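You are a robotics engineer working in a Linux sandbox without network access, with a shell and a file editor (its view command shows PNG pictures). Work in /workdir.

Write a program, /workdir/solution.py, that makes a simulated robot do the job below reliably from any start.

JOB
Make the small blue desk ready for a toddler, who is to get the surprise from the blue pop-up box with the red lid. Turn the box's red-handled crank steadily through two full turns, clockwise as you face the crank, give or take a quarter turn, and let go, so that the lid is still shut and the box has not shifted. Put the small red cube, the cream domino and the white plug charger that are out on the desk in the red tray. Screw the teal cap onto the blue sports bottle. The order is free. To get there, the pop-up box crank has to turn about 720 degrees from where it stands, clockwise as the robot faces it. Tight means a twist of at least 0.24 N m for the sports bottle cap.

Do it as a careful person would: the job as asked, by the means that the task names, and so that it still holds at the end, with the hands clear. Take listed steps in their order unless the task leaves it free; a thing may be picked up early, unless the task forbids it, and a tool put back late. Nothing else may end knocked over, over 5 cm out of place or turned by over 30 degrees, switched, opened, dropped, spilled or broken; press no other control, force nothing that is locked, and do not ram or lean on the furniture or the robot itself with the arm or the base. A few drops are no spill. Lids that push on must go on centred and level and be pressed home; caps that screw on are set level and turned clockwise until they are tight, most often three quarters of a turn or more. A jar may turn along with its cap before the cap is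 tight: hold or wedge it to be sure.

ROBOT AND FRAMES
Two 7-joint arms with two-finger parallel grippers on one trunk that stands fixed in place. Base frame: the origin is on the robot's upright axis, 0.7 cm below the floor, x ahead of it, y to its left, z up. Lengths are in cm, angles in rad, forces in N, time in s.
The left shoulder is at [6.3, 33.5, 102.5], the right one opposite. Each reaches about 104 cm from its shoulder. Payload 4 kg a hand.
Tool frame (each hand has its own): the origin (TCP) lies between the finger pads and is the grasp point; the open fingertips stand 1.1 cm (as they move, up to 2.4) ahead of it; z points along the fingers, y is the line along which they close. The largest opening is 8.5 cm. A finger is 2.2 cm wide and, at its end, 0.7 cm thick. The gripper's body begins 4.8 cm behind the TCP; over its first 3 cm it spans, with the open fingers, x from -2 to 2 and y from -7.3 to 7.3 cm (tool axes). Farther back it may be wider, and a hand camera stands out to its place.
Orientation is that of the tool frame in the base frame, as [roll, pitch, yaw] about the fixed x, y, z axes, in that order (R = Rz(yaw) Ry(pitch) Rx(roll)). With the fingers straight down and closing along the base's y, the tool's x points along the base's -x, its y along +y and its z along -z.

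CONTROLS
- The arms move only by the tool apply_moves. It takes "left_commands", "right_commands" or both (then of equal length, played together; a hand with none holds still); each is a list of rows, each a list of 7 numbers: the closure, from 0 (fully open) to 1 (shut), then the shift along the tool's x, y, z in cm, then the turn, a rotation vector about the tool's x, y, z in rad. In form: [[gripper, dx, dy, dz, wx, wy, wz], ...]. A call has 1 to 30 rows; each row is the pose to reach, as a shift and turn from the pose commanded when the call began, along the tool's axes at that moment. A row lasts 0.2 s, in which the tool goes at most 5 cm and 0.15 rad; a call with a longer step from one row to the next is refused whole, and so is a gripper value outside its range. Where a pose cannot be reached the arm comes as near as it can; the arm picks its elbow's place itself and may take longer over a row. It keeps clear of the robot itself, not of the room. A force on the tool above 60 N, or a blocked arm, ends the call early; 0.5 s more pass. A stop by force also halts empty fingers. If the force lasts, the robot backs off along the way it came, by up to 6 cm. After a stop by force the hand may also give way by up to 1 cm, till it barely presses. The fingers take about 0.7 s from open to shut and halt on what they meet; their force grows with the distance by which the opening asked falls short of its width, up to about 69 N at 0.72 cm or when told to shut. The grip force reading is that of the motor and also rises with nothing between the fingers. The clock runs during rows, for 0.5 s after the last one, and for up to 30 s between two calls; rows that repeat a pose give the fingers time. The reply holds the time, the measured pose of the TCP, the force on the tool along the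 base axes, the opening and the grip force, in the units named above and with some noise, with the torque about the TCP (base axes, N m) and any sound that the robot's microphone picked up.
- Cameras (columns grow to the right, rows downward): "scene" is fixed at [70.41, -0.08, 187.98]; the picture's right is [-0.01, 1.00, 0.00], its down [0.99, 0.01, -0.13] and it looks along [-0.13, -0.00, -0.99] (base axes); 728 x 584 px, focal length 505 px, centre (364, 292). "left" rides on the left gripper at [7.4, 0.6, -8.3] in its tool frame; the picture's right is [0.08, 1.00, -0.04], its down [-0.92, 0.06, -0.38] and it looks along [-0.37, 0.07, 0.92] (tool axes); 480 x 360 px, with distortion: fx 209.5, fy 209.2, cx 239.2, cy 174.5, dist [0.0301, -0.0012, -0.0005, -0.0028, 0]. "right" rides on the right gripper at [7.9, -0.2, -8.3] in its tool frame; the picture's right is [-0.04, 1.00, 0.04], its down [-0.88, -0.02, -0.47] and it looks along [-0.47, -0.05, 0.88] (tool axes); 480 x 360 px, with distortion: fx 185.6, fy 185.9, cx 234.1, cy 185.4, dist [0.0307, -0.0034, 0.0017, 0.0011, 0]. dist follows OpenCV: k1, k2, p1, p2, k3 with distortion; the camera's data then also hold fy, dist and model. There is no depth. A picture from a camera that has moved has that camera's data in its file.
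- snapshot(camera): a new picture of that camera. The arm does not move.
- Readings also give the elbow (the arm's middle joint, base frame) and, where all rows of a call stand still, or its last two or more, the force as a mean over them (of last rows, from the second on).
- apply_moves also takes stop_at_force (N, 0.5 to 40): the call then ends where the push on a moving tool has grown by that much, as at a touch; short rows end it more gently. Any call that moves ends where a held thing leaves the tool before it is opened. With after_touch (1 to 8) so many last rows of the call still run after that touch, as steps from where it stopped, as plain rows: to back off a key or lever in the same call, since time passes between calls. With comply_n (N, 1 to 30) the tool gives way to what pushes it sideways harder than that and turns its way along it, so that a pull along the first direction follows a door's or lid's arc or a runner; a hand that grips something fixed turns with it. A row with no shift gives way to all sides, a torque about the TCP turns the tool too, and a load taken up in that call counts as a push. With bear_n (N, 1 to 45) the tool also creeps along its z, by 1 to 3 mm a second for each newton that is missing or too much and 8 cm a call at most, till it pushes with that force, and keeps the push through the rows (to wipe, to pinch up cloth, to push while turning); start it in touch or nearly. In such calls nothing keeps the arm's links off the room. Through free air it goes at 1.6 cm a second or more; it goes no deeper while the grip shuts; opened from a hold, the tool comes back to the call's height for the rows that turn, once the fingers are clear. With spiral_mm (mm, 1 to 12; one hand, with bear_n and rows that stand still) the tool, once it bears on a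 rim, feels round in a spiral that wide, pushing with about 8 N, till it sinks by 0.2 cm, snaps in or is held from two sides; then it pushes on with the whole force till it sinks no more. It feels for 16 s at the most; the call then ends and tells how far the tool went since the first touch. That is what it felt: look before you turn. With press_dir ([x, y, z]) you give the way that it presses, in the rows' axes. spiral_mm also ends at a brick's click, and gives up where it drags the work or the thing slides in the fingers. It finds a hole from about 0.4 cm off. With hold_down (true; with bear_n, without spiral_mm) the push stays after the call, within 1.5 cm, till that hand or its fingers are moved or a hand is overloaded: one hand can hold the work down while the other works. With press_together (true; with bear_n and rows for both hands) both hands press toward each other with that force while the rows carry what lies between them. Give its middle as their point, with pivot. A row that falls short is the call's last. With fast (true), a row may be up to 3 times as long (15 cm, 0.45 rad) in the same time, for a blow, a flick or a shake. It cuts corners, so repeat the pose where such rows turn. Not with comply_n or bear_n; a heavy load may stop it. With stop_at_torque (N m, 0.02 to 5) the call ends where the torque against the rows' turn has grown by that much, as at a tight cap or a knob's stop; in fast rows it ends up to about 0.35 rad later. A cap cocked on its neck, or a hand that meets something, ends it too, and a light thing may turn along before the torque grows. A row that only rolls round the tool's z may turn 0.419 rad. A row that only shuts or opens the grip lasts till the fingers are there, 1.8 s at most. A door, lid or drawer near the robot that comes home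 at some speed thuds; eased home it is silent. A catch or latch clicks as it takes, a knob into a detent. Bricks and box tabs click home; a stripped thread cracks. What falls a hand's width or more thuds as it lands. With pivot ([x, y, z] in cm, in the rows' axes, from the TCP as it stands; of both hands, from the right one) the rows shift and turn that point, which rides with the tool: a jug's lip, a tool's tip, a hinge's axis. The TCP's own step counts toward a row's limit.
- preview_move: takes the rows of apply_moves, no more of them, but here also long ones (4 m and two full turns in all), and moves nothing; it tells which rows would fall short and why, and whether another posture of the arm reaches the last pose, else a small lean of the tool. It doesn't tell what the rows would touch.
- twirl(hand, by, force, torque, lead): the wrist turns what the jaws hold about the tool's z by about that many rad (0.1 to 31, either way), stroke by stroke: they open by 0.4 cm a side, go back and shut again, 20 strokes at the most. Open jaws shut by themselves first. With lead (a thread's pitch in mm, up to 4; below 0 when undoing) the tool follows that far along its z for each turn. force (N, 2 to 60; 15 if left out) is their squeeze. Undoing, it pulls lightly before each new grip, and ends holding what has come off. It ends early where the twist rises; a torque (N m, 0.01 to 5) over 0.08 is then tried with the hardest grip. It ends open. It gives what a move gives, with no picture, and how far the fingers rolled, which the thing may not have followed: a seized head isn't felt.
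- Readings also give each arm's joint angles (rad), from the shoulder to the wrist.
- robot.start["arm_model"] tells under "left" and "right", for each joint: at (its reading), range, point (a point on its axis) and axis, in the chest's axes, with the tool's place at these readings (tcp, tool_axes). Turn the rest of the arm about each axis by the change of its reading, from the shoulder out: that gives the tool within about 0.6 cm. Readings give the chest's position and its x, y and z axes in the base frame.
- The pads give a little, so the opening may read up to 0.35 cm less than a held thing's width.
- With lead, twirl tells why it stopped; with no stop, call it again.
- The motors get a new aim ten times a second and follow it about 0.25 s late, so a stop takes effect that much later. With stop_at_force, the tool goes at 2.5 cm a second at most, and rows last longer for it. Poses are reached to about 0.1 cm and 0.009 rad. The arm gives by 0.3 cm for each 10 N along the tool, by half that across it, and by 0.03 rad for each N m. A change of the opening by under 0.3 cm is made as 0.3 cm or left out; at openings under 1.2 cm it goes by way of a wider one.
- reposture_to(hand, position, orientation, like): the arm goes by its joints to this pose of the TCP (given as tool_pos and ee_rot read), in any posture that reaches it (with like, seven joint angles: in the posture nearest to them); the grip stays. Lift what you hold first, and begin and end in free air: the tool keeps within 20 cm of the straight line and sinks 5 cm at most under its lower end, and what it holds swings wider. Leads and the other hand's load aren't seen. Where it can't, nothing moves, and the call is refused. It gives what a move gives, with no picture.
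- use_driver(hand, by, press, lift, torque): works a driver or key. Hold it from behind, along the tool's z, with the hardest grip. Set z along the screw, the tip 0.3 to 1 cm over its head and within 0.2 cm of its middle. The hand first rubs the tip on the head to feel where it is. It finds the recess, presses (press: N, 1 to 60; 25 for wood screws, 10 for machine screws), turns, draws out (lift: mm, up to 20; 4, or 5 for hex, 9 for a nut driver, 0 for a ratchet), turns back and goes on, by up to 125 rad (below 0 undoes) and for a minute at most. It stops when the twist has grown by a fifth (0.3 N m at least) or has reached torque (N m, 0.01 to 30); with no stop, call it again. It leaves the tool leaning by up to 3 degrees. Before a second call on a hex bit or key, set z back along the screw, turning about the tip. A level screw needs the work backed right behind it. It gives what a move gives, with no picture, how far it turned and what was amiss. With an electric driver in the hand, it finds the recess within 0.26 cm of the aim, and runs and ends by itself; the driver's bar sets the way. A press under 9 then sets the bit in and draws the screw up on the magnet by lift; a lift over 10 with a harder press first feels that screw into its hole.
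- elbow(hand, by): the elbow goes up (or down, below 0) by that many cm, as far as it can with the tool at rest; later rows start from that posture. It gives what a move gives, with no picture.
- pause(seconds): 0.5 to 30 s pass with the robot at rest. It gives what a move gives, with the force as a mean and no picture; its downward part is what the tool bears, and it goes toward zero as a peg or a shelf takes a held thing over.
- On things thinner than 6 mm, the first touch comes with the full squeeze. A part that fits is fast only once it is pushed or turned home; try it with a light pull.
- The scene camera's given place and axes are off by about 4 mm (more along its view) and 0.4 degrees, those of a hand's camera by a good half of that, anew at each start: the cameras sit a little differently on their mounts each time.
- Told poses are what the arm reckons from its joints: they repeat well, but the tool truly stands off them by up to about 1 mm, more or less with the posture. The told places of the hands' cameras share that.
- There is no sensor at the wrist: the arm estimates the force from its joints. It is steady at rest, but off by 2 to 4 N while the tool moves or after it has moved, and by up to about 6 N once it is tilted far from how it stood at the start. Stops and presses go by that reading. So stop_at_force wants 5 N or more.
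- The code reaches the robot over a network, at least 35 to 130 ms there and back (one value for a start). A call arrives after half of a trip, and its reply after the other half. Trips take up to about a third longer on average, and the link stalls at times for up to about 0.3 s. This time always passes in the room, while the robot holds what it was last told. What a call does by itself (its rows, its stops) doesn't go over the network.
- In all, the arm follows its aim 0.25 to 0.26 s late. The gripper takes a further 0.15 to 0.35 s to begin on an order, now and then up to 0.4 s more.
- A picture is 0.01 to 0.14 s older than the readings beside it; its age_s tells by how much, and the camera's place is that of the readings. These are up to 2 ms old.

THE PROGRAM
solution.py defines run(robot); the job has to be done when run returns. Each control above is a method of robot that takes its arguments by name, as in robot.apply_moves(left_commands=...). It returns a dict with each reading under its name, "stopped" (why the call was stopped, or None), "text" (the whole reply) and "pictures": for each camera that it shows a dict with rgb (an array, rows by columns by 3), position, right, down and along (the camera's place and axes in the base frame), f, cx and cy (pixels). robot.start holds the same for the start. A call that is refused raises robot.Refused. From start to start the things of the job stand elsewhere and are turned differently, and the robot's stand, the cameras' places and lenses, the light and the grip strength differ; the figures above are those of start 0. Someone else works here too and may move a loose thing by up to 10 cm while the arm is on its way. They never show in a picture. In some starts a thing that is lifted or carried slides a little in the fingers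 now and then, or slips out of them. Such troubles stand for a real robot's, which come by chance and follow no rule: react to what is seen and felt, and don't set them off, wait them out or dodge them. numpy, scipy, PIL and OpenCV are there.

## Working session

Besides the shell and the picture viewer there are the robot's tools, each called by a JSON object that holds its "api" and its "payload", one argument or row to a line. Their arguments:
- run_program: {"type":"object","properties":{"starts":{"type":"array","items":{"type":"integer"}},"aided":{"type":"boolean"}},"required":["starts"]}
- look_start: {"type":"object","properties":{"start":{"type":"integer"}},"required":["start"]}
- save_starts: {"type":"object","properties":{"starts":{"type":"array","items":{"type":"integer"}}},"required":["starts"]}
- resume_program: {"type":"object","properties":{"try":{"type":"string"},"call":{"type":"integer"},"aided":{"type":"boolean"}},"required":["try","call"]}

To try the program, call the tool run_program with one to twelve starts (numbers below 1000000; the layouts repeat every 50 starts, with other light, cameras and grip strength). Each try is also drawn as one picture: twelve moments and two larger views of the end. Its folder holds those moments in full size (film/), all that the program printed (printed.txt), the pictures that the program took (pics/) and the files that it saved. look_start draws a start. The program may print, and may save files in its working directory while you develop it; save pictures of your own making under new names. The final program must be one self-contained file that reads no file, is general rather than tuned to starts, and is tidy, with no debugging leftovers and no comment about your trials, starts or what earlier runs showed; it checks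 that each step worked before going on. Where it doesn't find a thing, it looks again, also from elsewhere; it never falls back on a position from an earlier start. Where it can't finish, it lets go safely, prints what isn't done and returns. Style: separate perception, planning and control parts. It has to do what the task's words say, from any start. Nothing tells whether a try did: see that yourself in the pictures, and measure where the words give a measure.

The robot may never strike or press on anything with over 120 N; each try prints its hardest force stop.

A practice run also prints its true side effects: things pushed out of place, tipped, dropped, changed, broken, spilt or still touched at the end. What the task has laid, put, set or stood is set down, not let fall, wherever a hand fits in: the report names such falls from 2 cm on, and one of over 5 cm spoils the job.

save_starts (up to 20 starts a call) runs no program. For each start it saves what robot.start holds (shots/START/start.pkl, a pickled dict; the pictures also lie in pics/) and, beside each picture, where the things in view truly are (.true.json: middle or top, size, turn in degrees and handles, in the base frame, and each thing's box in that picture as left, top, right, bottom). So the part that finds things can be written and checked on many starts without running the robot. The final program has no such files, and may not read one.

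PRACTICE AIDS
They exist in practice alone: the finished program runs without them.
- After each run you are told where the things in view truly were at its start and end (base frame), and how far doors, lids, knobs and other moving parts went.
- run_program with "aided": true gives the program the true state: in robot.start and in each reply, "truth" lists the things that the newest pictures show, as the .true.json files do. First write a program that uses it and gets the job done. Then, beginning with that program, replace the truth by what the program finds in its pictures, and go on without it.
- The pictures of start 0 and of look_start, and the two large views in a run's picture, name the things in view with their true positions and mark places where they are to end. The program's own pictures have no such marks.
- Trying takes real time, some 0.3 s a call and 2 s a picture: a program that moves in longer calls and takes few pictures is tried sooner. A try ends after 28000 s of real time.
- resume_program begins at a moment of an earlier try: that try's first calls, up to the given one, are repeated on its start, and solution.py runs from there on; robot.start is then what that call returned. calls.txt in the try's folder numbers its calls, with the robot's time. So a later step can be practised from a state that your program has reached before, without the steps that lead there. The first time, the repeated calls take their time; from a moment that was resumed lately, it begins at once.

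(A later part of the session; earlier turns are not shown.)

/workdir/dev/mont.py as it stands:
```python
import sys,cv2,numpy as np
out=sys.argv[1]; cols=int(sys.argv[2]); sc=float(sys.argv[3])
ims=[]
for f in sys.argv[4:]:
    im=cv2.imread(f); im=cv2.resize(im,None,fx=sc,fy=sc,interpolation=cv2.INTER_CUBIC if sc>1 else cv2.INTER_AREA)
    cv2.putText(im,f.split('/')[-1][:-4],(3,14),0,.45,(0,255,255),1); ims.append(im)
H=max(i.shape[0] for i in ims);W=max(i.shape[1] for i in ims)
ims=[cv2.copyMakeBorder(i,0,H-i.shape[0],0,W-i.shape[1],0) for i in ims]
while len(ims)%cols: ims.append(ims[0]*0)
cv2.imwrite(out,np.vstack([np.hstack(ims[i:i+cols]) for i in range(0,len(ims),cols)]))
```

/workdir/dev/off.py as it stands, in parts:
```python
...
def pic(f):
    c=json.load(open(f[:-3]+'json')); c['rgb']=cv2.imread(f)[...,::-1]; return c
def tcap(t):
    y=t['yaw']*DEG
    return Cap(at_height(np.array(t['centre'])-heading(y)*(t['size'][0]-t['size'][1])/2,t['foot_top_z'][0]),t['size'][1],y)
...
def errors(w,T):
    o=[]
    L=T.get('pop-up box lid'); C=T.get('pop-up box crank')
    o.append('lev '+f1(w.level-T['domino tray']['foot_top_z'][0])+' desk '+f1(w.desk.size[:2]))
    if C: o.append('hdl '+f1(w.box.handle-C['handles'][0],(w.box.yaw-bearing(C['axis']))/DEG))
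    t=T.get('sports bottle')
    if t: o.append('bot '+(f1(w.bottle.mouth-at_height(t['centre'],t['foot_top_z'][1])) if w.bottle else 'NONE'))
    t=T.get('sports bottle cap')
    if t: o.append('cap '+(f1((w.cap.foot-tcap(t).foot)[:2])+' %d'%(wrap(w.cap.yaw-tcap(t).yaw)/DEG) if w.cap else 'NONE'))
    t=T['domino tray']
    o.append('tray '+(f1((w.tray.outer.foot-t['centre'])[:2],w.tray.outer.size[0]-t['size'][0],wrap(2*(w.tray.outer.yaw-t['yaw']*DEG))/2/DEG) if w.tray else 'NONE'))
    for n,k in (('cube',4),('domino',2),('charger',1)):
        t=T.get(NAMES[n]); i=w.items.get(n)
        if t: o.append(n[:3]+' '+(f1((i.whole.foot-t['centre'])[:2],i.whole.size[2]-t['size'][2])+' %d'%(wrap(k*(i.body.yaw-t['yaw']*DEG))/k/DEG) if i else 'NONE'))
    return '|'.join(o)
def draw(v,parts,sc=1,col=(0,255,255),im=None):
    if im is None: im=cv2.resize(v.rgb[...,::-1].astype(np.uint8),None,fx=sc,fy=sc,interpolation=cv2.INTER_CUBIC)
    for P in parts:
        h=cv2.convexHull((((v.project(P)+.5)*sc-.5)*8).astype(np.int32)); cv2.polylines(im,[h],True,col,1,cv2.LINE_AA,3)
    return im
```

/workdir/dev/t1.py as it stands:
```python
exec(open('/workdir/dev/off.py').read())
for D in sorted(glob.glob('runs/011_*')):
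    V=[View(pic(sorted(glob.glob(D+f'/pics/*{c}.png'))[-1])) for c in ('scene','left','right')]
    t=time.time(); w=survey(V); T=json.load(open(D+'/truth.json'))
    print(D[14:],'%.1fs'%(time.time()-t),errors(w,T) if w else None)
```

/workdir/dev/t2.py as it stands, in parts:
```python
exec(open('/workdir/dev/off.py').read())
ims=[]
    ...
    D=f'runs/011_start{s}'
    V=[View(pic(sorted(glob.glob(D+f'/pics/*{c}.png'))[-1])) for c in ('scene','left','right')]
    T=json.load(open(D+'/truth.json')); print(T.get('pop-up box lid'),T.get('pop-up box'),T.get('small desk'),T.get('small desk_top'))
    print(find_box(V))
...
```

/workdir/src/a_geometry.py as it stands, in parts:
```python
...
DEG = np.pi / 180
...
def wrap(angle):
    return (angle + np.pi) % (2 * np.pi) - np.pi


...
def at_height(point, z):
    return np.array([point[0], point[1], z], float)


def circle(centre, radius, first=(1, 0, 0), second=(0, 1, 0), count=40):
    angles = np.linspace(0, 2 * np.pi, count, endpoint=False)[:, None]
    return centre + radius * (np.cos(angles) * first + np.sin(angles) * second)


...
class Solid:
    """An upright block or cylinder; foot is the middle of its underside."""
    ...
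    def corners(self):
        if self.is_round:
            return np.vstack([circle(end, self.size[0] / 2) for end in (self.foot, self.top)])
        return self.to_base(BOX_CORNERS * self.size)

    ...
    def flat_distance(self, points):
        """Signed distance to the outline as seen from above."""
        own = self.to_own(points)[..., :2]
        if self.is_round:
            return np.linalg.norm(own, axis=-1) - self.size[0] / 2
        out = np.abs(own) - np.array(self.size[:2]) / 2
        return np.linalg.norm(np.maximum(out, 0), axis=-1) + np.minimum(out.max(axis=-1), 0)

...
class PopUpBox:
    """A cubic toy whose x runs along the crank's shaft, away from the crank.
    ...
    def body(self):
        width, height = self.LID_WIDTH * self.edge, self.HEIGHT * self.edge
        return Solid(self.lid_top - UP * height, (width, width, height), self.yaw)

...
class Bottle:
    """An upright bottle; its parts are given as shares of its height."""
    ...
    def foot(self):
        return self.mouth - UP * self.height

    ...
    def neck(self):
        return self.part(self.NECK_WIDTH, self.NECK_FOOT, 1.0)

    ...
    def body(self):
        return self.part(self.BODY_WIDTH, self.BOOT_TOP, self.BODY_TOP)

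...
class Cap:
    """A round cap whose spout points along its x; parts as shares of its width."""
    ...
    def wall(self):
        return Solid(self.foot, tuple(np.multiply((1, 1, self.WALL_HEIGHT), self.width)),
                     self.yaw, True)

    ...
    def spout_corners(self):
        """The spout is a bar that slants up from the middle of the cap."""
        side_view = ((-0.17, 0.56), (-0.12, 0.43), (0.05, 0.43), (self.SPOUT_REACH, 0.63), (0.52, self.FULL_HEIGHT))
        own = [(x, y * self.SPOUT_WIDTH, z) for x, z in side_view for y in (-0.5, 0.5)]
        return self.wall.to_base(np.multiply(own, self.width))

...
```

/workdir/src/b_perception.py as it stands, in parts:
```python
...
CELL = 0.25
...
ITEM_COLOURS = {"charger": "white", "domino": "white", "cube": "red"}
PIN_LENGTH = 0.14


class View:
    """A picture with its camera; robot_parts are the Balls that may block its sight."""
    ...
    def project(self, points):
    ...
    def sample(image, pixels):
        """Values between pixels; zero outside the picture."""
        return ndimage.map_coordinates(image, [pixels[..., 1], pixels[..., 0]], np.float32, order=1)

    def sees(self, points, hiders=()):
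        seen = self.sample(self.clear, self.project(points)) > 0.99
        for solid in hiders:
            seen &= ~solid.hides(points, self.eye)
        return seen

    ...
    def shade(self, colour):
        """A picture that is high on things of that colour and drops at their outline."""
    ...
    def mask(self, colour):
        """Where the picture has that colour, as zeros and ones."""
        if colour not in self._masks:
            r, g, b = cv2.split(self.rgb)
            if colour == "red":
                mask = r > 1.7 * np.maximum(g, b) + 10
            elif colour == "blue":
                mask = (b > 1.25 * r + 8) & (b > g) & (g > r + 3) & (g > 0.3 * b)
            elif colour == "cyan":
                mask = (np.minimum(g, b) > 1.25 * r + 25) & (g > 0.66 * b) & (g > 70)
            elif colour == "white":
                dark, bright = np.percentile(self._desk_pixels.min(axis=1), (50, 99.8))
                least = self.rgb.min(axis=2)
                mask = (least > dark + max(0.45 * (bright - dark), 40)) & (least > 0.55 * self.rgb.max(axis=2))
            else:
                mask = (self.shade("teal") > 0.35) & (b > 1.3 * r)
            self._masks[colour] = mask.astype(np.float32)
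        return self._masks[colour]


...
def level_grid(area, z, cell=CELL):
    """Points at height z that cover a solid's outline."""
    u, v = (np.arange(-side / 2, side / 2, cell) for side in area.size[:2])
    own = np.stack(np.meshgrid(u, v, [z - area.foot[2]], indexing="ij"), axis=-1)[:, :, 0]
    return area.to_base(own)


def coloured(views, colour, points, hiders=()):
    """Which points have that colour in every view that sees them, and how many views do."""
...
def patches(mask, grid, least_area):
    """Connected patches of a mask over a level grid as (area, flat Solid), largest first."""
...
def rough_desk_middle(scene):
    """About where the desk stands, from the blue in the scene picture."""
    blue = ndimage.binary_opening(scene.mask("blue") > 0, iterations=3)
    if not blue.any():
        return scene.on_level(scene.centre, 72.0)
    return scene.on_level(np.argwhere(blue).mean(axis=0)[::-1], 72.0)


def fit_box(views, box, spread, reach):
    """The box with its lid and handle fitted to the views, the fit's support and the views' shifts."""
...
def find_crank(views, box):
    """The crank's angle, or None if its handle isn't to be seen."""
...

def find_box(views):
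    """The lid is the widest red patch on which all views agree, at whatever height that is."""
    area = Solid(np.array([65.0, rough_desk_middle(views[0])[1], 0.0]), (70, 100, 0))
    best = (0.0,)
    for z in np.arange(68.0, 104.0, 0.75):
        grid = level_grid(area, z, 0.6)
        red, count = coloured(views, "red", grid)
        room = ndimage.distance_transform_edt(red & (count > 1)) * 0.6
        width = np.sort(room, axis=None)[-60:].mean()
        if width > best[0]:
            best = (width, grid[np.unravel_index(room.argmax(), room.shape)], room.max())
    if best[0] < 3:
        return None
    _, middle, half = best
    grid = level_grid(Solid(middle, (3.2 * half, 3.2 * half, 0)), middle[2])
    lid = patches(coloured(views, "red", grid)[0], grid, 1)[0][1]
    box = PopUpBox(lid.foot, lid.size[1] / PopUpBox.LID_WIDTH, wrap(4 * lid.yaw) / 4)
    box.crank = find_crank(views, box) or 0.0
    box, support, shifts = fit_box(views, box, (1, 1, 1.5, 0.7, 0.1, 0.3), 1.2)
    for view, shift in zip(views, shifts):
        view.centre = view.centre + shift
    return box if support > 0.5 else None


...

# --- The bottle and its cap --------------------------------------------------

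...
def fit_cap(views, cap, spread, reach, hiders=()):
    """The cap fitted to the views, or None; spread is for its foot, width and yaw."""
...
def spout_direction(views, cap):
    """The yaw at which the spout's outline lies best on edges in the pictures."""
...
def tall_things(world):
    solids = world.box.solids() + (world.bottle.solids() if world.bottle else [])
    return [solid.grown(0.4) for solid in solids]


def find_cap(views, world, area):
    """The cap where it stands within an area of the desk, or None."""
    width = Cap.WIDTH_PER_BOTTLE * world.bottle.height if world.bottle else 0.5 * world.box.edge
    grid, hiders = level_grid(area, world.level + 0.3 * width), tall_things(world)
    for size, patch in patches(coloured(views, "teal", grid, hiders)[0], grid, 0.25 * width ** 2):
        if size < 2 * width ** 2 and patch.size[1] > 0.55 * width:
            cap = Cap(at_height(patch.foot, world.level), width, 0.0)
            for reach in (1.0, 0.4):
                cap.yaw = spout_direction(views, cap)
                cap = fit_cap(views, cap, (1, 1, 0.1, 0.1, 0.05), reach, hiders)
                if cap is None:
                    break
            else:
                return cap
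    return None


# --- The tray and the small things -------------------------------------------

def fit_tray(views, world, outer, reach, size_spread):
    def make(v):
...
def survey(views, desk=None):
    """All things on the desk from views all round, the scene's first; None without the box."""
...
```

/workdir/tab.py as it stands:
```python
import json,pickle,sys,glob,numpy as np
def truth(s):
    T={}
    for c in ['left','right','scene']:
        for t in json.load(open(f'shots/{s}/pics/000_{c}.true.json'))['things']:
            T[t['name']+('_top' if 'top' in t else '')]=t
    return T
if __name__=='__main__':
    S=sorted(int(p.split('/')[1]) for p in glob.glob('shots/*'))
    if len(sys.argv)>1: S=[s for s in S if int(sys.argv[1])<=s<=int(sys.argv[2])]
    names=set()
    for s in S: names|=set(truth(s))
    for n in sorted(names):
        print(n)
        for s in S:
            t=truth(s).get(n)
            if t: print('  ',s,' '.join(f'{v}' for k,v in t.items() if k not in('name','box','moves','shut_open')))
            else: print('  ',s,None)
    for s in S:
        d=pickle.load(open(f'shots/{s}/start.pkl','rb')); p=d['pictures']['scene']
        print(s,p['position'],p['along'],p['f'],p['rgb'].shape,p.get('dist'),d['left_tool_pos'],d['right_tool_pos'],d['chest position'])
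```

View /workdir/v/m2.png

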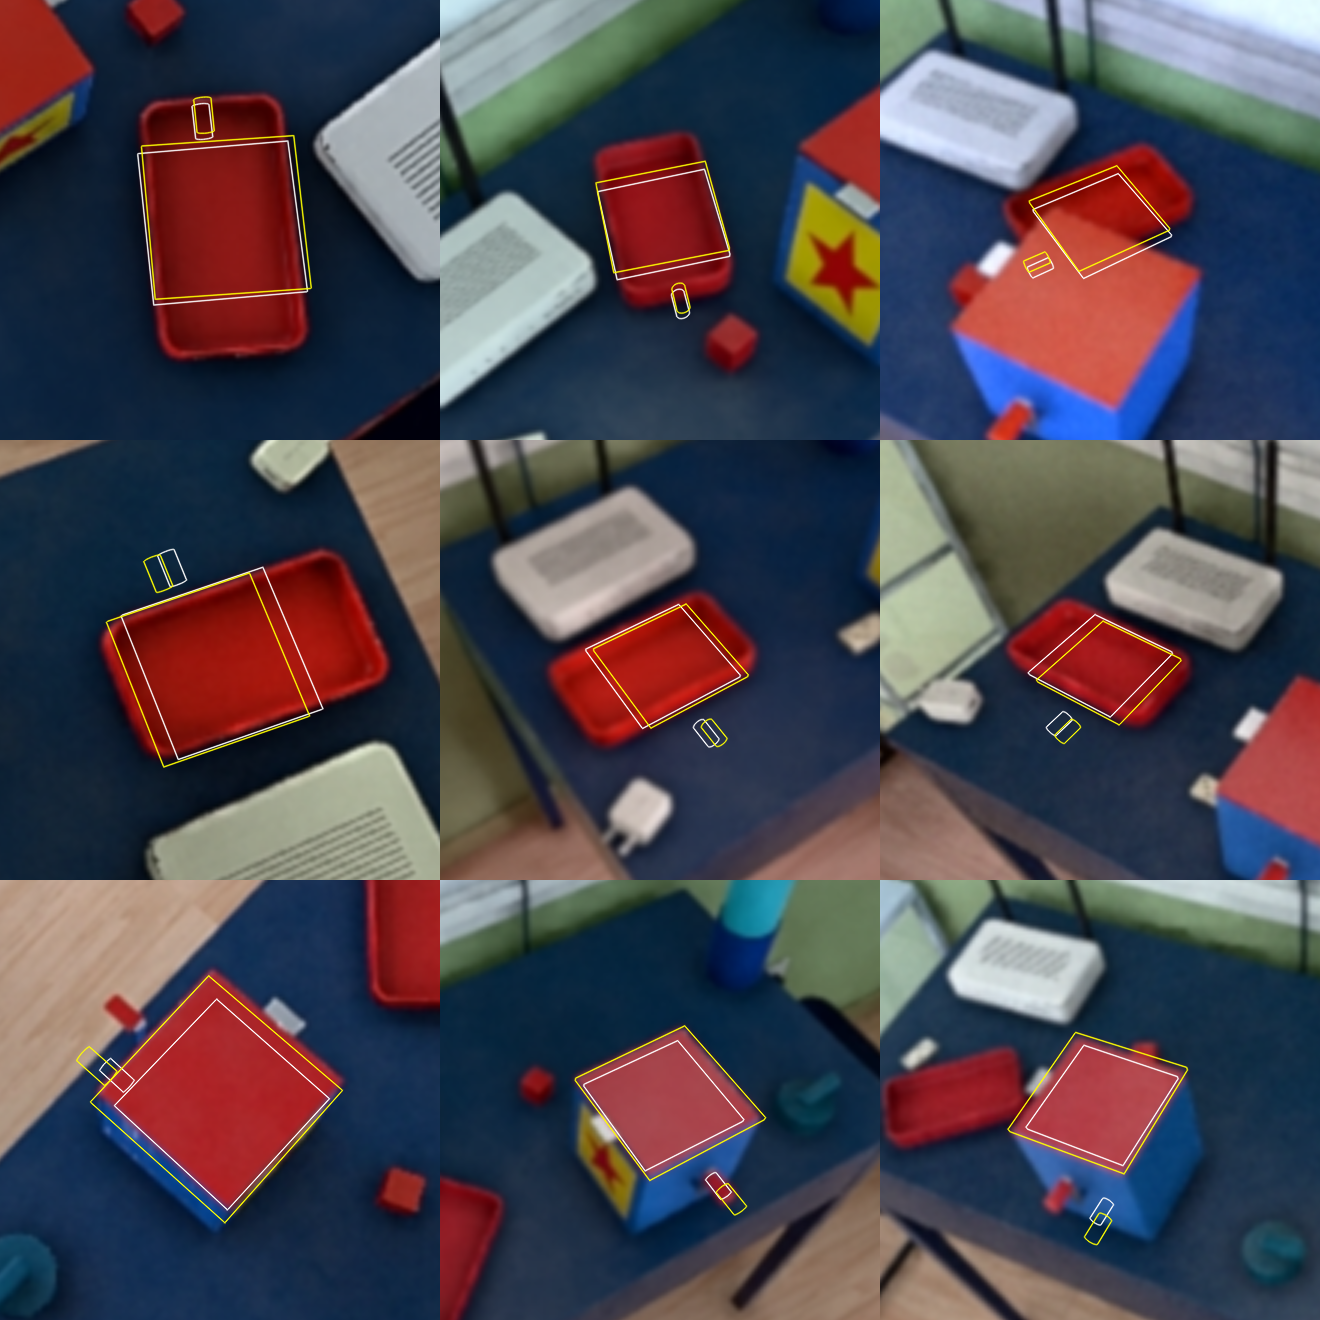

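```bash
cd /workdir && python3 - <<'E'
s=open('src/b_perception.py').read()
a=s.index('def find_box(views):'); b=s.index('# --- The bottle and its cap')
s=s[:a]+'''def wide_red_patches(views):
    """The widest red patches on which the views agree, each at the height where it is widest."""
    area = Solid(np.array([65.0, rough_desk_middle(views[0])[1], 0.0]), (70, 100, 0))
    grid = np.array([level_grid(area, z, 0.6) for z in np.arange(68.0, 104.0, 0.75)])
    red, count = coloured(views, "red", grid)
    room = np.array([ndimage.distance_transform_edt(ndimage.binary_fill_holes(level), 0.6)
                     for level in red & (count > 1)])
    room = ndimage.uniform_filter(room, 3)
    while room.max() > 2:
        middle = grid[np.unravel_index(room.argmax(), room.shape)]
        near = level_grid(Solid(middle, (22, 22, 0)), middle[2])
        yield patches(coloured(views, "red", near)[0], near, 1)[0][1]
        room[np.linalg.norm((grid - middle)[..., :2], axis=-1) < 10] = 0


def find_box(views):
    """The box, known by its square red lid and its handle; it also brings the views into line."""
    fits = []
    for lid in islice(wide_red_patches(views), 3):
        box = PopUpBox(lid.foot, max(lid.size[1] / PopUpBox.LID_WIDTH, 11.5), wrap(4 * lid.yaw) / 4)
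        box = fit_box(views, box, (1, 1, 1.5, 0.7, 0.1, 0.01), 1.5)[0]
        box.crank = find_crank(views, box)
        if box.crank is not None:
            fits.append(fit_box(views, box, (1, 1, 1.5, 0.7, 0.1, 0.2), 0.6))
    box, support, shifts = max(fits, key=lambda each: each[1], default=(None, 0, ()))
    if support < 0.55:
        return None
    for view, shift in zip(views, shifts):
        view.centre = view.centre + shift
    return box


def find_desk(views, box):
    """The blue top on which the box stands: where a top of the desk's proportions covers most blue."""
    level, cell = box.body.foot[2], 0.5
    size = np.multiply(DESK_SHAPE, level)
    best = (-1.0,)
    for yaw in box.yaw + np.arange(-12, 13, 2) * DEG:
        grid = level_grid(Solid(box.body.foot, (*2 * size[:2], 0), yaw), level, cell)
        votes = [view.sample(view.mask("blue"), view.project(grid)) for view in views]
        blue = (np.sum(votes, axis=0) / np.maximum(np.sum([view.sees(grid) for view in views], axis=0), 2)) ** 2
        cover = ndimage.uniform_filter(blue, (size[:2] / cell).astype(int), mode="constant")
        if cover.max() > best[0]:
            best = (cover.max(), grid[cover > 0.995 * cover.max()].mean(axis=0), yaw)
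    return Solid(at_height(best[1], 0), tuple(size), best[2])


'''+s[b:]
s=s.replace('PIN_LENGTH = 0.14\n','PIN_LENGTH = 0.14\nDESK_SHAPE = (0.665, 1.053, 1.0)\n')
open('src/b_perception.py','w').write(s)
E
python3 dev/t1.py; python3 - <<'E'
import sys; sys.path.insert(0,'/workdir')
from tab import truth
import os; os.chdir('/workdir')
for s in list(range(20))+list(range(50,70)):
    T=truth(s); t=T.get('small desk') or T.get('small desk_top')
    if t: print(s,{k:v for k,v in t.items() if k not in('name','box')})
E
```

```text
1 3.2s lev -0.3 desk 44.3 70.1|hdl 0.1 0.1 -0.3 0.2|bot 0.2 -0.0 -0.7|tray -0.3 -0.1 0.8 0.5|cub -0.0 0.1 0.2 0|dom -0.1 0.3 0.1 0|cha -0.2 0.2 0.0 0
14 3.3s lev 0.3 desk 45.1 71.5|hdl 0.1 0.0 0.2 0.4|bot -0.4 0.1 -0.4|tray -0.2 -0.1 0.4 0.4|cub -0.3 0.0 0.1 -1|dom -0.4 0.0 0.0 0|cha -0.4 0.0 -0.0 0
2 3.5s lev 0.3 desk 50.5 80.0|hdl 0.1 -0.1 0.2 0.2|bot -0.5 0.2 -0.1|cap -0.3 0.1 0|tray -0.5 -0.2 0.5 0.5|cub -0.3 -0.1 0.2 1|dom -0.1 -0.1 0.0 0|cha -0.2 -0.0 -0.0 0
4 3.6s lev -0.4 desk 51.1 80.9|hdl 0.7 -0.3 -0.4 -0.1|bot 0.2 -0.4 -0.9|cap NONE|tray 0.4 -0.2 0.8 0.0|cub 0.7 -0.5 0.1 -2|dom 0.6 -0.0 -0.0 0|cha 0.5 0.1 -0.0 0
53 3.3s lev -0.1 desk 45.4 71.9|hdl 0.4 0.5 -0.2 -0.1|bot 0.4 -0.0 -0.9|tray 0.4 0.0 0.3 0.3|cub 0.1 0.1 0.1 -1|dom 0.1 0.2 0.1 0|cha 0.1 0.1 0.0 0
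56 3.2s lev -0.6 desk 44.1 69.8|hdl 0.3 0.2 -0.6 -0.2|bot 0.3 -0.0 -1.2|tray 0.0 0.3 0.2 -0.0|cub 0.5 0.3 0.1 0|dom 0.4 0.6 0.0 0|cha 0.2 0.5 0.0 0
60 3.2s lev -0.0 desk 44.9 71.2|hdl 0.1 -0.5 -0.1 -0.3|bot -0.2 -0.3 -0.7|tray -0.8 -0.3 1.0 -0.1|cub -0.4 -0.4 0.3 0|dom -0.3 -0.3 0.0 0|cha -0.4 -0.4 0.1 2
63 3.6s lev -0.1 desk 51.6 81.6|hdl 0.1 -0.3 -0.1 -0.3|bot -0.0 -0.5 -0.7|cap -0.3 -0.2 2|tray -0.4 -0.4 1.0 -0.1|cub -0.3 -0.4 0.2 5|dom -0.2 -0.4 -0.0 0|cha -0.1 -0.5 -0.1 -1
65 3.6s lev -0.2 desk 49.6 78.5|hdl 0.4 -0.1 -0.0 -0.2|bot 0.4 -0.2 -0.6|tray -0.0 -0.1 0.6 0.5|cub 0.4 -0.1 0.1 0|dom 0.2 0.2 0.1 0|cha 0.1 0.2 -0.0 0
66 3.2s lev 0.0 desk 44.8 70.9|hdl 0.4 -0.5 0.0 0.2|bot 0.3 -0.4 -0.6|tray 0.0 -0.4 0.4 0.7|cub 0.1 -0.4 0.3 0|dom 0.2 -0.4 0.0 1|cha 0.2 -0.5 0.0 0
68 3.3s lev -0.6 desk 50.0 79.1|hdl 0.3 -0.3 -0.6 0.3|bot 0.2 -0.3 -0.8|cap NONE|tray 0.2 -0.4 0.4 0.5|cub 0.1 -0.2 0.2 3|dom 0.1 -0.1 -0.0 0|cha -0.0 -0.1 -0.1 0
8 3.8s lev 0.2 desk 51.1 80.9|hdl 0.5 -0.2 0.1 0.3|bot 0.6 -0.4 -0.2|cap -0.1 0.0 0|tray 0.1 -0.1 0.2 -0.3|cub -0.0 -0.1 0.0 0|dom -0.0 -0.0 -0.1 0|cha 0.0 -0.1 -0.1 0
```

```bash
cd /workdir && cat > dev/t3.py <<'E'
exec(open('/workdir/dev/off.py').read())
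sys.path.insert(0,'/workdir'); from tab import truth
rows=[]
for D in sorted(glob.glob('runs/011_*')):
    s=int(D.split('start')[1])
    V=[View(pic(sorted(glob.glob(D+f'/pics/*{c}.png'))[-1])) for c in ('scene','left','right')]
    w=survey(V); T=truth(s); T.update(json.load(open(D+'/truth.json')))
    print(s,errors(w,T).split('|')[3])
    c=tcap(T['sports bottle cap']) if 'sports bottle cap' in T else w.cap
    if c is None: continue
    row=[]
    for v in V:
        p=(v.project(c.wall.top)*3).astype(int)
        for im in (draw(v,[w.cap.wall.corners(),w.cap.spout_corners()] if w.cap else [],3), cv2.resize(np.dstack([np.clip(v.shade('teal')*128+64,0,255)]*2+[v.mask('teal')*255]).astype(np.uint8),None,fx=3,fy=3)):
            im=cv2.copyMakeBorder(im,100,100,100,100,0); row.append(im[p[1]+20:p[1]+180,p[0]+20:p[0]+180])
    rows.append(np.hstack(row)); cv2.putText(rows[-1],str(s),(2,14),0,.5,(255,255,255))
if len(rows)%2: rows.append(rows[0]*0)
cv2.imwrite('v/m2.png',np.hstack([np.vstack(rows[::2]),np.vstack(rows[1::2])]))
E
python3 dev/t3.py
```

```text
1 cap -0.3 -0.0 4
14 cap -0.4 0.2 1
2 cap -0.3 0.1 0
4 cap NONE
53 cap -0.1 0.2 0
56 cap 0.0 0.2 0
60 cap -0.5 -0.1 2
63 cap -0.3 -0.2 2
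65 tray -0.0 -0.1 0.6 0.5
66 cap 0.1 -0.5 4
68 cap NONE
8 cap -0.1 0.0 0
```

View /workdir/v/m2.png

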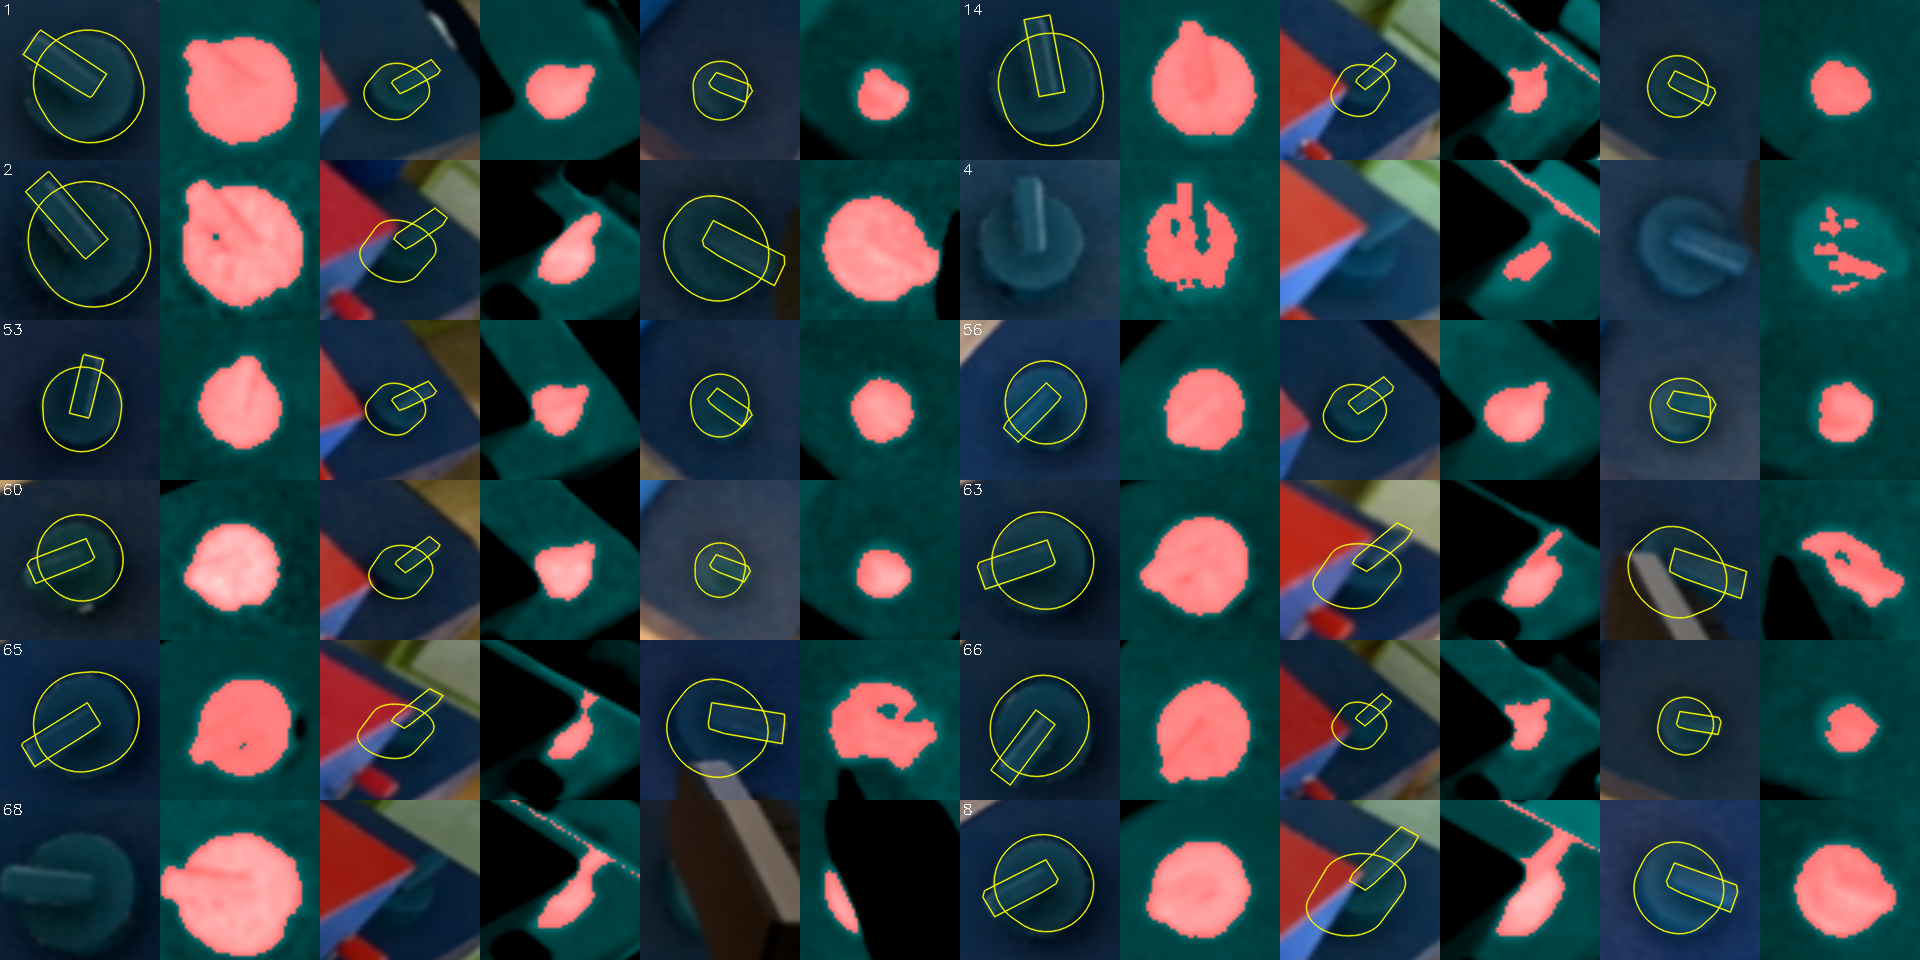

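```bash
cd /workdir && python3 - <<'E'
s=open('src/b_perception.py').read()
a=s.index('def find_cap(views'); b=s.index('# --- The tray and the small')
s=s[:a]+'''def find_cap(views, world, area):
    """The cap where it stands within an area of the desk, or None; it is the greenest wide patch."""
    width = Cap.WIDTH_PER_BOTTLE * world.bottle.height if world.bottle else 0.5 * world.box.edge
    grid, hiders = level_grid(area, world.level + 0.3 * width), tall_things(world)
    teal = np.min([np.where(view.sees(grid, hiders), view.sample(view.mask("teal"), view.project(grid)), np.inf)
                   for view in views], axis=0)
    teal[np.isinf(teal) | (world.desk.flat_distance(grid) > 2)] = 0
    teal = ndimage.grey_opening(ndimage.grey_closing(teal, 5), int(0.4 * width / CELL))
    for size, patch in patches(teal > max(0.55 * teal.max(), 0.08), grid, 0.25 * width ** 2):
        if size < 2 * width ** 2:
            cap = Cap(at_height(patch.foot, world.level), width, 0.0)
            for reach in (1.0, 0.4):
                cap = cap and fit_cap(views, replace(cap, yaw=spout_direction(views, cap)),
                                      (1, 1, 0.1, 0.1, 0.05), reach, hiders)
            if cap is not None:
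                return cap
    return None


'''+s[b:]
s=s.replace('''                mask = (self.shade("teal") > 0.35) & (b > 1.3 * r)''','''                mask = np.clip(self.shade("teal"), 0, 1) * (b > 1.25 * r)''')
s=s.replace('"""Where the picture has that colour, as zeros and ones."""','"""Where the picture has that colour, from 0 to 1."""')
open('src/b_perception.py','w').write(s)
E
python3 dev/t3.py; python3 dev/mont.py v/m1.png 4 1 runs/002_start0/pics/00[69]_right.png runs/005_start0/pics/0{08,10,16,23}_right.png runs/005_start0/pics/02[04]_left.png runs/002_start0/pics/01[258]_*.png runs/002_start0/pics/021_*.png; ls runs/005_start0 runs/005_start0/pics; cat runs/005_start0/printed.txt | head -50
```

```text
1 cap -0.3 -0.0 4
14 cap -0.4 0.2 1
2 cap -0.3 0.1 0
4 cap 0.2 -0.3 0
53 cap -0.1 0.2 0
56 cap 0.0 0.2 0
60 cap -0.5 -0.1 2
63 cap -0.3 -0.2 2
65 tray -0.0 -0.1 0.6 0.5
66 cap 0.1 -0.5 1
68 cap NONE
8 cap -0.1 0.0 0
runs/005_start0:
calls.txt
film
film.png
pics
printed.txt
solution.py

runs/005_start0/pics:
000_left.json
000_left.png
000_right.json
000_right.png
000_scene.json
000_scene.png
004_right.json
004_right.png
008_right.json
008_right.png
010_right.json
010_right.png
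016_right.json
016_right.png
020_left.json
020_left.png
023_right.json
023_right.png
024_left.json
024_left.png
[-0.389, 0.059, -0.668, 1.632, 0.14, 1.133, -0.307]
 t 12.4 p [54.18, -22.07, 84.64] r [3.138, -0.787, -0.004] F [-0.2, 0.2, -0.5] T [-0.07, -0.05, -0.16] w 8.53 gf 0.1 stop None []
 t 14.7 p [57.01, -22.06, 78.58] r [-3.134, -0.787, -0.002] F [-0.1, 1.2, -0.3] T [-0.21, 0.09, -0.13] w 8.53 gf 0.0 stop None []
 t 16.2 p [56.99, -22.02, 78.67] r [-3.131, -0.787, -0.003] F [0.0, 1.0, 1.2] T [-0.02, 0.05, 0.02] w 7.45 gf 56.0 stop None []
 t 17.4 p [57.02, -22.18, 88.55] r [3.134, -0.789, -0.004] F [0.7, -0.2, -0.9] T [0.1, -0.18, -0.03] w 7.45 gf 55.6 stop None []
 t 19.5 p [67.08, -22.07, 109.82] r [-3.134, -0.784, 0.805] F [-0.2, 1.6, -2.0] T [-0.36, -0.28, -0.3] w 7.48 gf 54.9 stop None []
 t 22.1 p [82.37, -19.04, 106.89] r [3.138, -0.782, 0.805] F [0.0, 1.0, -1.6] T [-0.25, -0.22, -0.06] w 7.24 gf 66.7 stop None []
 t 34.2 p [73.53, -5.86, 101.8] r [1.155, -1.567, 1.032] F [-3.7, 4.9, 3.1] T [0.6, 0.35, 0.19] w 8.53 gf 0.0 stop None []
 t 37.8 p [82.44, -18.95, 104.21] r [3.133, -0.793, 0.808] F [-0.8, 0.4, -0.5] T [-0.21, -0.26, -0.17] w 7.24 gf 66.0 stop stopped in row 15 (right hand): the force on the tool changed by as much as was asked; the commanded pose now lies on the row's line, as far along as the tool got []
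```

View /workdir/v/m1.png

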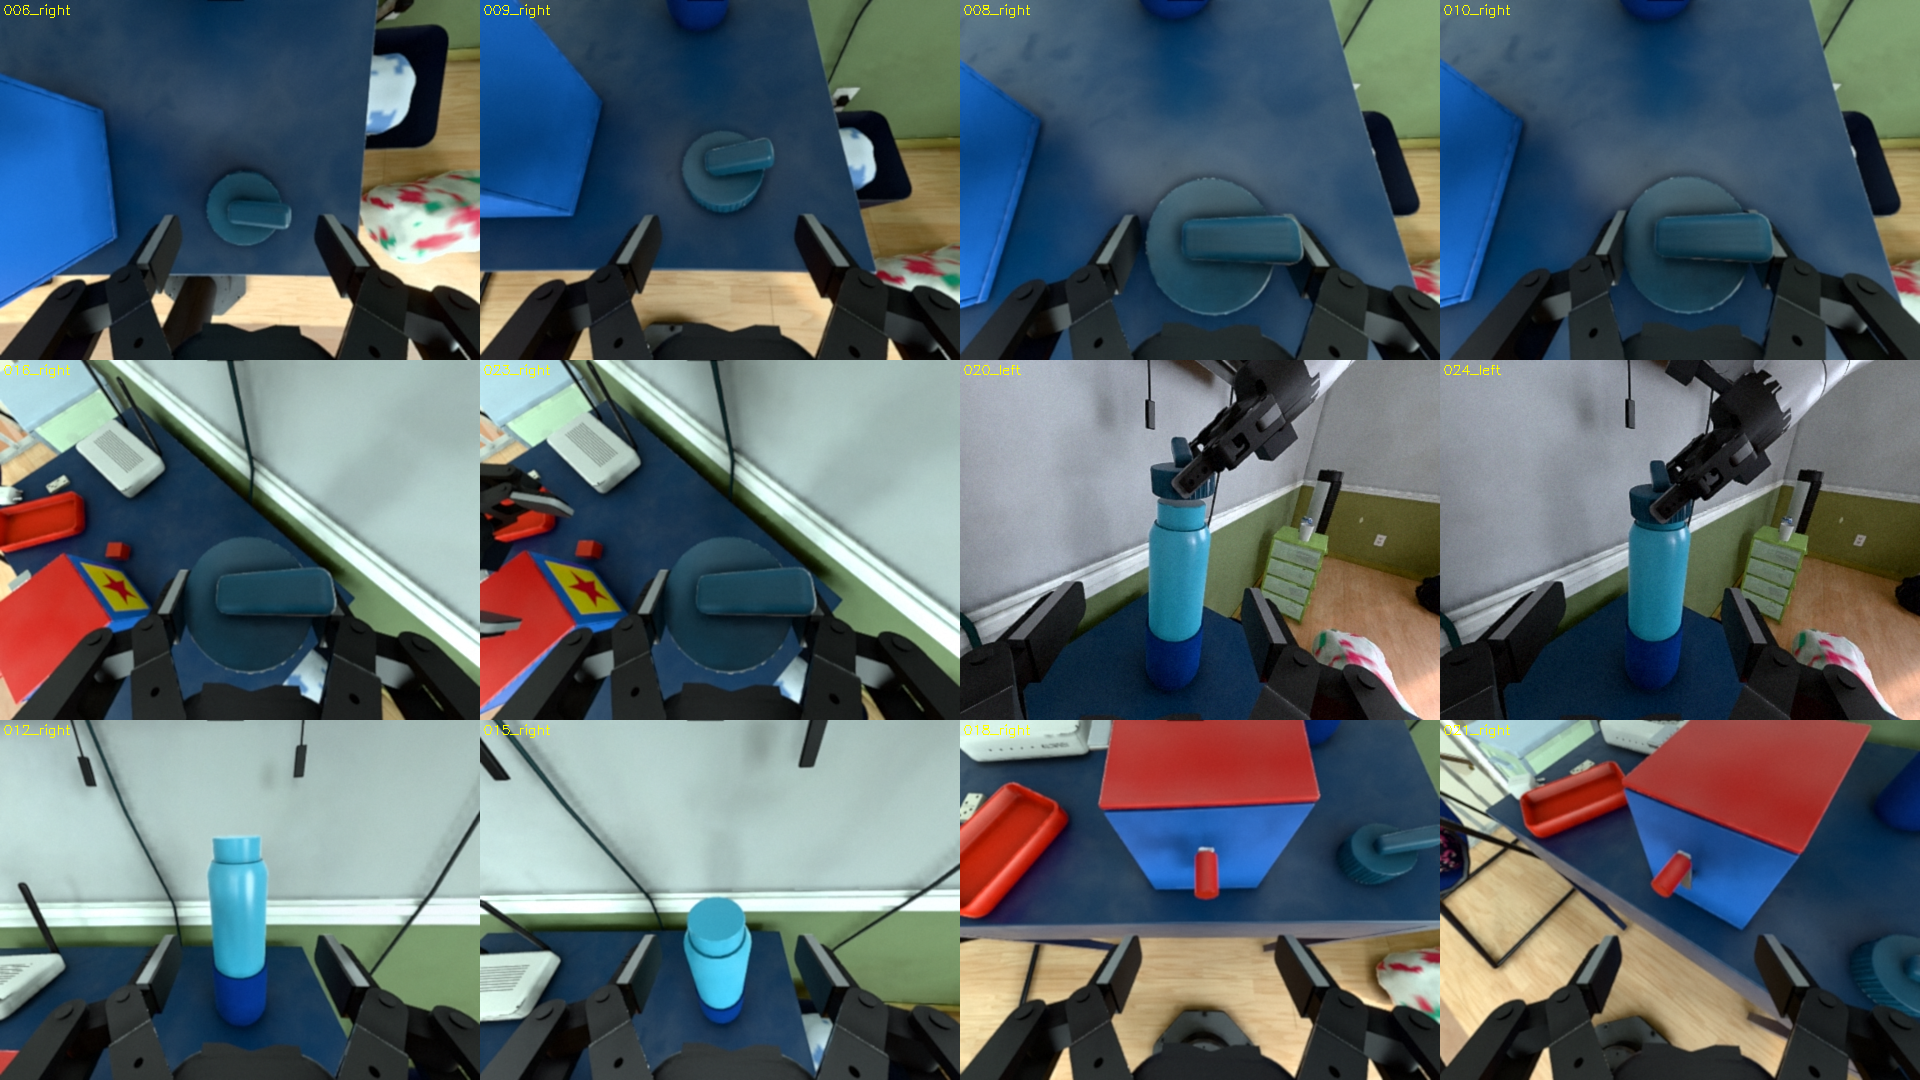

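```bash
cd /workdir && cat > dev/t4.py <<'E'
exec(open('/workdir/dev/off.py').read())
sys.path.insert(0,'/workdir'); from tab import truth
T=truth(0); print(T['sports bottle cap'],T['sports bottle'])
cap=tcap(T['sports bottle cap']); t=T['sports bottle']; b=Bottle(at_height(t['centre'],t['foot_top_z'][1]),t['size'][2])
def crop(v,parts,c,sc,parts2=[]):
    im=draw(v,parts,sc); im=draw(v,parts2,sc,(0,0,255),im); p=(v.project(c)*sc).astype(int); im=cv2.copyMakeBorder(im,400,400,400,400,0); return im[p[1]+150:p[1]+650,p[0]+170:p[0]+630]
ims=[]
for f,sc in (('002_start0/pics/006_right',4),('002_start0/pics/009_right',4),('002_start0/pics/018_right',4),('005_start0/pics/008_right',2)):
    v=View(pic('runs/'+f+'.png')); ims.append(crop(v,[cap.wall.corners(),circle(cap.wall.top,cap.width/2),cap.spout_corners()],cap.wall.top,sc))
for f in ('002_start0/pics/012_right','002_start0/pics/015_right','005_start0/pics/020_left','005_start0/pics/024_left'):
    v=View(pic('runs/'+f+'.png')); ims.append(crop(v,[b.neck.corners(),b.body.corners()],b.neck.foot,5))
cv2.imwrite('v/m2.png',np.vstack([np.hstack(ims[:4]),np.hstack(ims[4:])]))
for s in list(range(20))+list(range(50,70)):
    T=truth(s); c=T.get('sports bottle cap'); t=T.get('sports bottle')
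    if c and t: print(s,t['size'],c['size'],'%.4f %.4f'%(c['size'][1]/t['size'][2],t['size'][1]/t['size'][2]),end=' | ')
E
python3 dev/t4.py
```

```text
{'name': 'sports bottle cap', 'centre': [57.0, -22.4, 79.4], 'size': [7.6, 7.0, 5.7], 'yaw': -90.0, 'tilt': 0, 'foot_top_z': [76.6, 82.3], 'box': [245, 275, 283, 308]} {'name': 'sports bottle', 'centre': [82.4, -19.0, 90.2], 'size': [8.5, 8.5, 27.3], 'yaw': -172.0, 'tilt': 0, 'foot_top_z': [76.6, 103.8], 'box': [231, 390, 296, 447]}
0 [8.5, 8.5, 27.3] [7.6, 7.0, 5.7] 0.2564 0.3114 | 1 [7.5, 7.5, 24.1] [6.8, 6.2, 5.0] 0.2573 0.3112 | 2 [7.7, 7.7, 24.9] [7.0, 6.4, 5.2] 0.2570 0.3092 | 3 [7.3, 7.3, 23.6] [6.6, 6.0, 4.9] 0.2542 0.3093 | 5 [7.6, 7.6, 24.4] [6.8, 6.2, 5.1] 0.2541 0.3115 | 6 [7.3, 7.3, 23.4] [6.6, 6.0, 4.9] 0.2564 0.3120 | 9 [7.9, 7.9, 25.6] [7.2, 6.5, 5.4] 0.2539 0.3086 | 10 [6.9, 6.9, 22.4] [6.3, 5.7, 4.7] 0.2545 0.3080 | 12 [7.2, 7.2, 23.2] [6.5, 5.9, 4.9] 0.2543 0.3103 | 14 [7.2, 7.2, 23.1] [6.5, 5.9, 4.8] 0.2554 0.3117 | 15 [8.2, 8.2, 26.5] [7.4, 6.8, 5.5] 0.2566 0.3094 | 16 [6.9, 6.9, 22.3] [6.3, 5.7, 4.7] 0.2556 0.3094 | 50 [8.5, 8.5, 27.3] [7.6, 7.0, 5.7] 0.2564 0.3114 | 53 [7.3, 7.3, 23.6] [6.6, 6.0, 4.9] 0.2542 0.3093 | 55 [7.6, 7.6, 24.4] [6.8, 6.2, 5.1] 0.2541 0.3115 | 56 [7.3, 7.3, 23.4] [6.6, 6.0, 4.9] 0.2564 0.3120 | 57 [7.4, 7.4, 23.9] [6.7, 6.1, 5.0] 0.2552 0.3096 | 59 [7.9, 7.9, 25.6] [7.2, 6.5, 5.4] 0.2539 0.3086 | 60 [6.9, 6.9, 22.4] [6.3, 5.7, 4.7] 0.2545 0.3080 | 61 [8.3, 8.3, 26.7] [7.5, 6.8, 5.6] 0.2547 0.3109 | 64 [7.2, 7.2, 23.1] [6.5, 5.9, 4.8] 0.2554 0.3117 | 66 [6.9, 6.9, 22.3] [6.3, 5.7, 4.7] 0.2556 0.3094 | 67 [7.4, 7.4, 23.8] [6.7, 6.1, 5.0] 0.2563 0.3109 | 
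```

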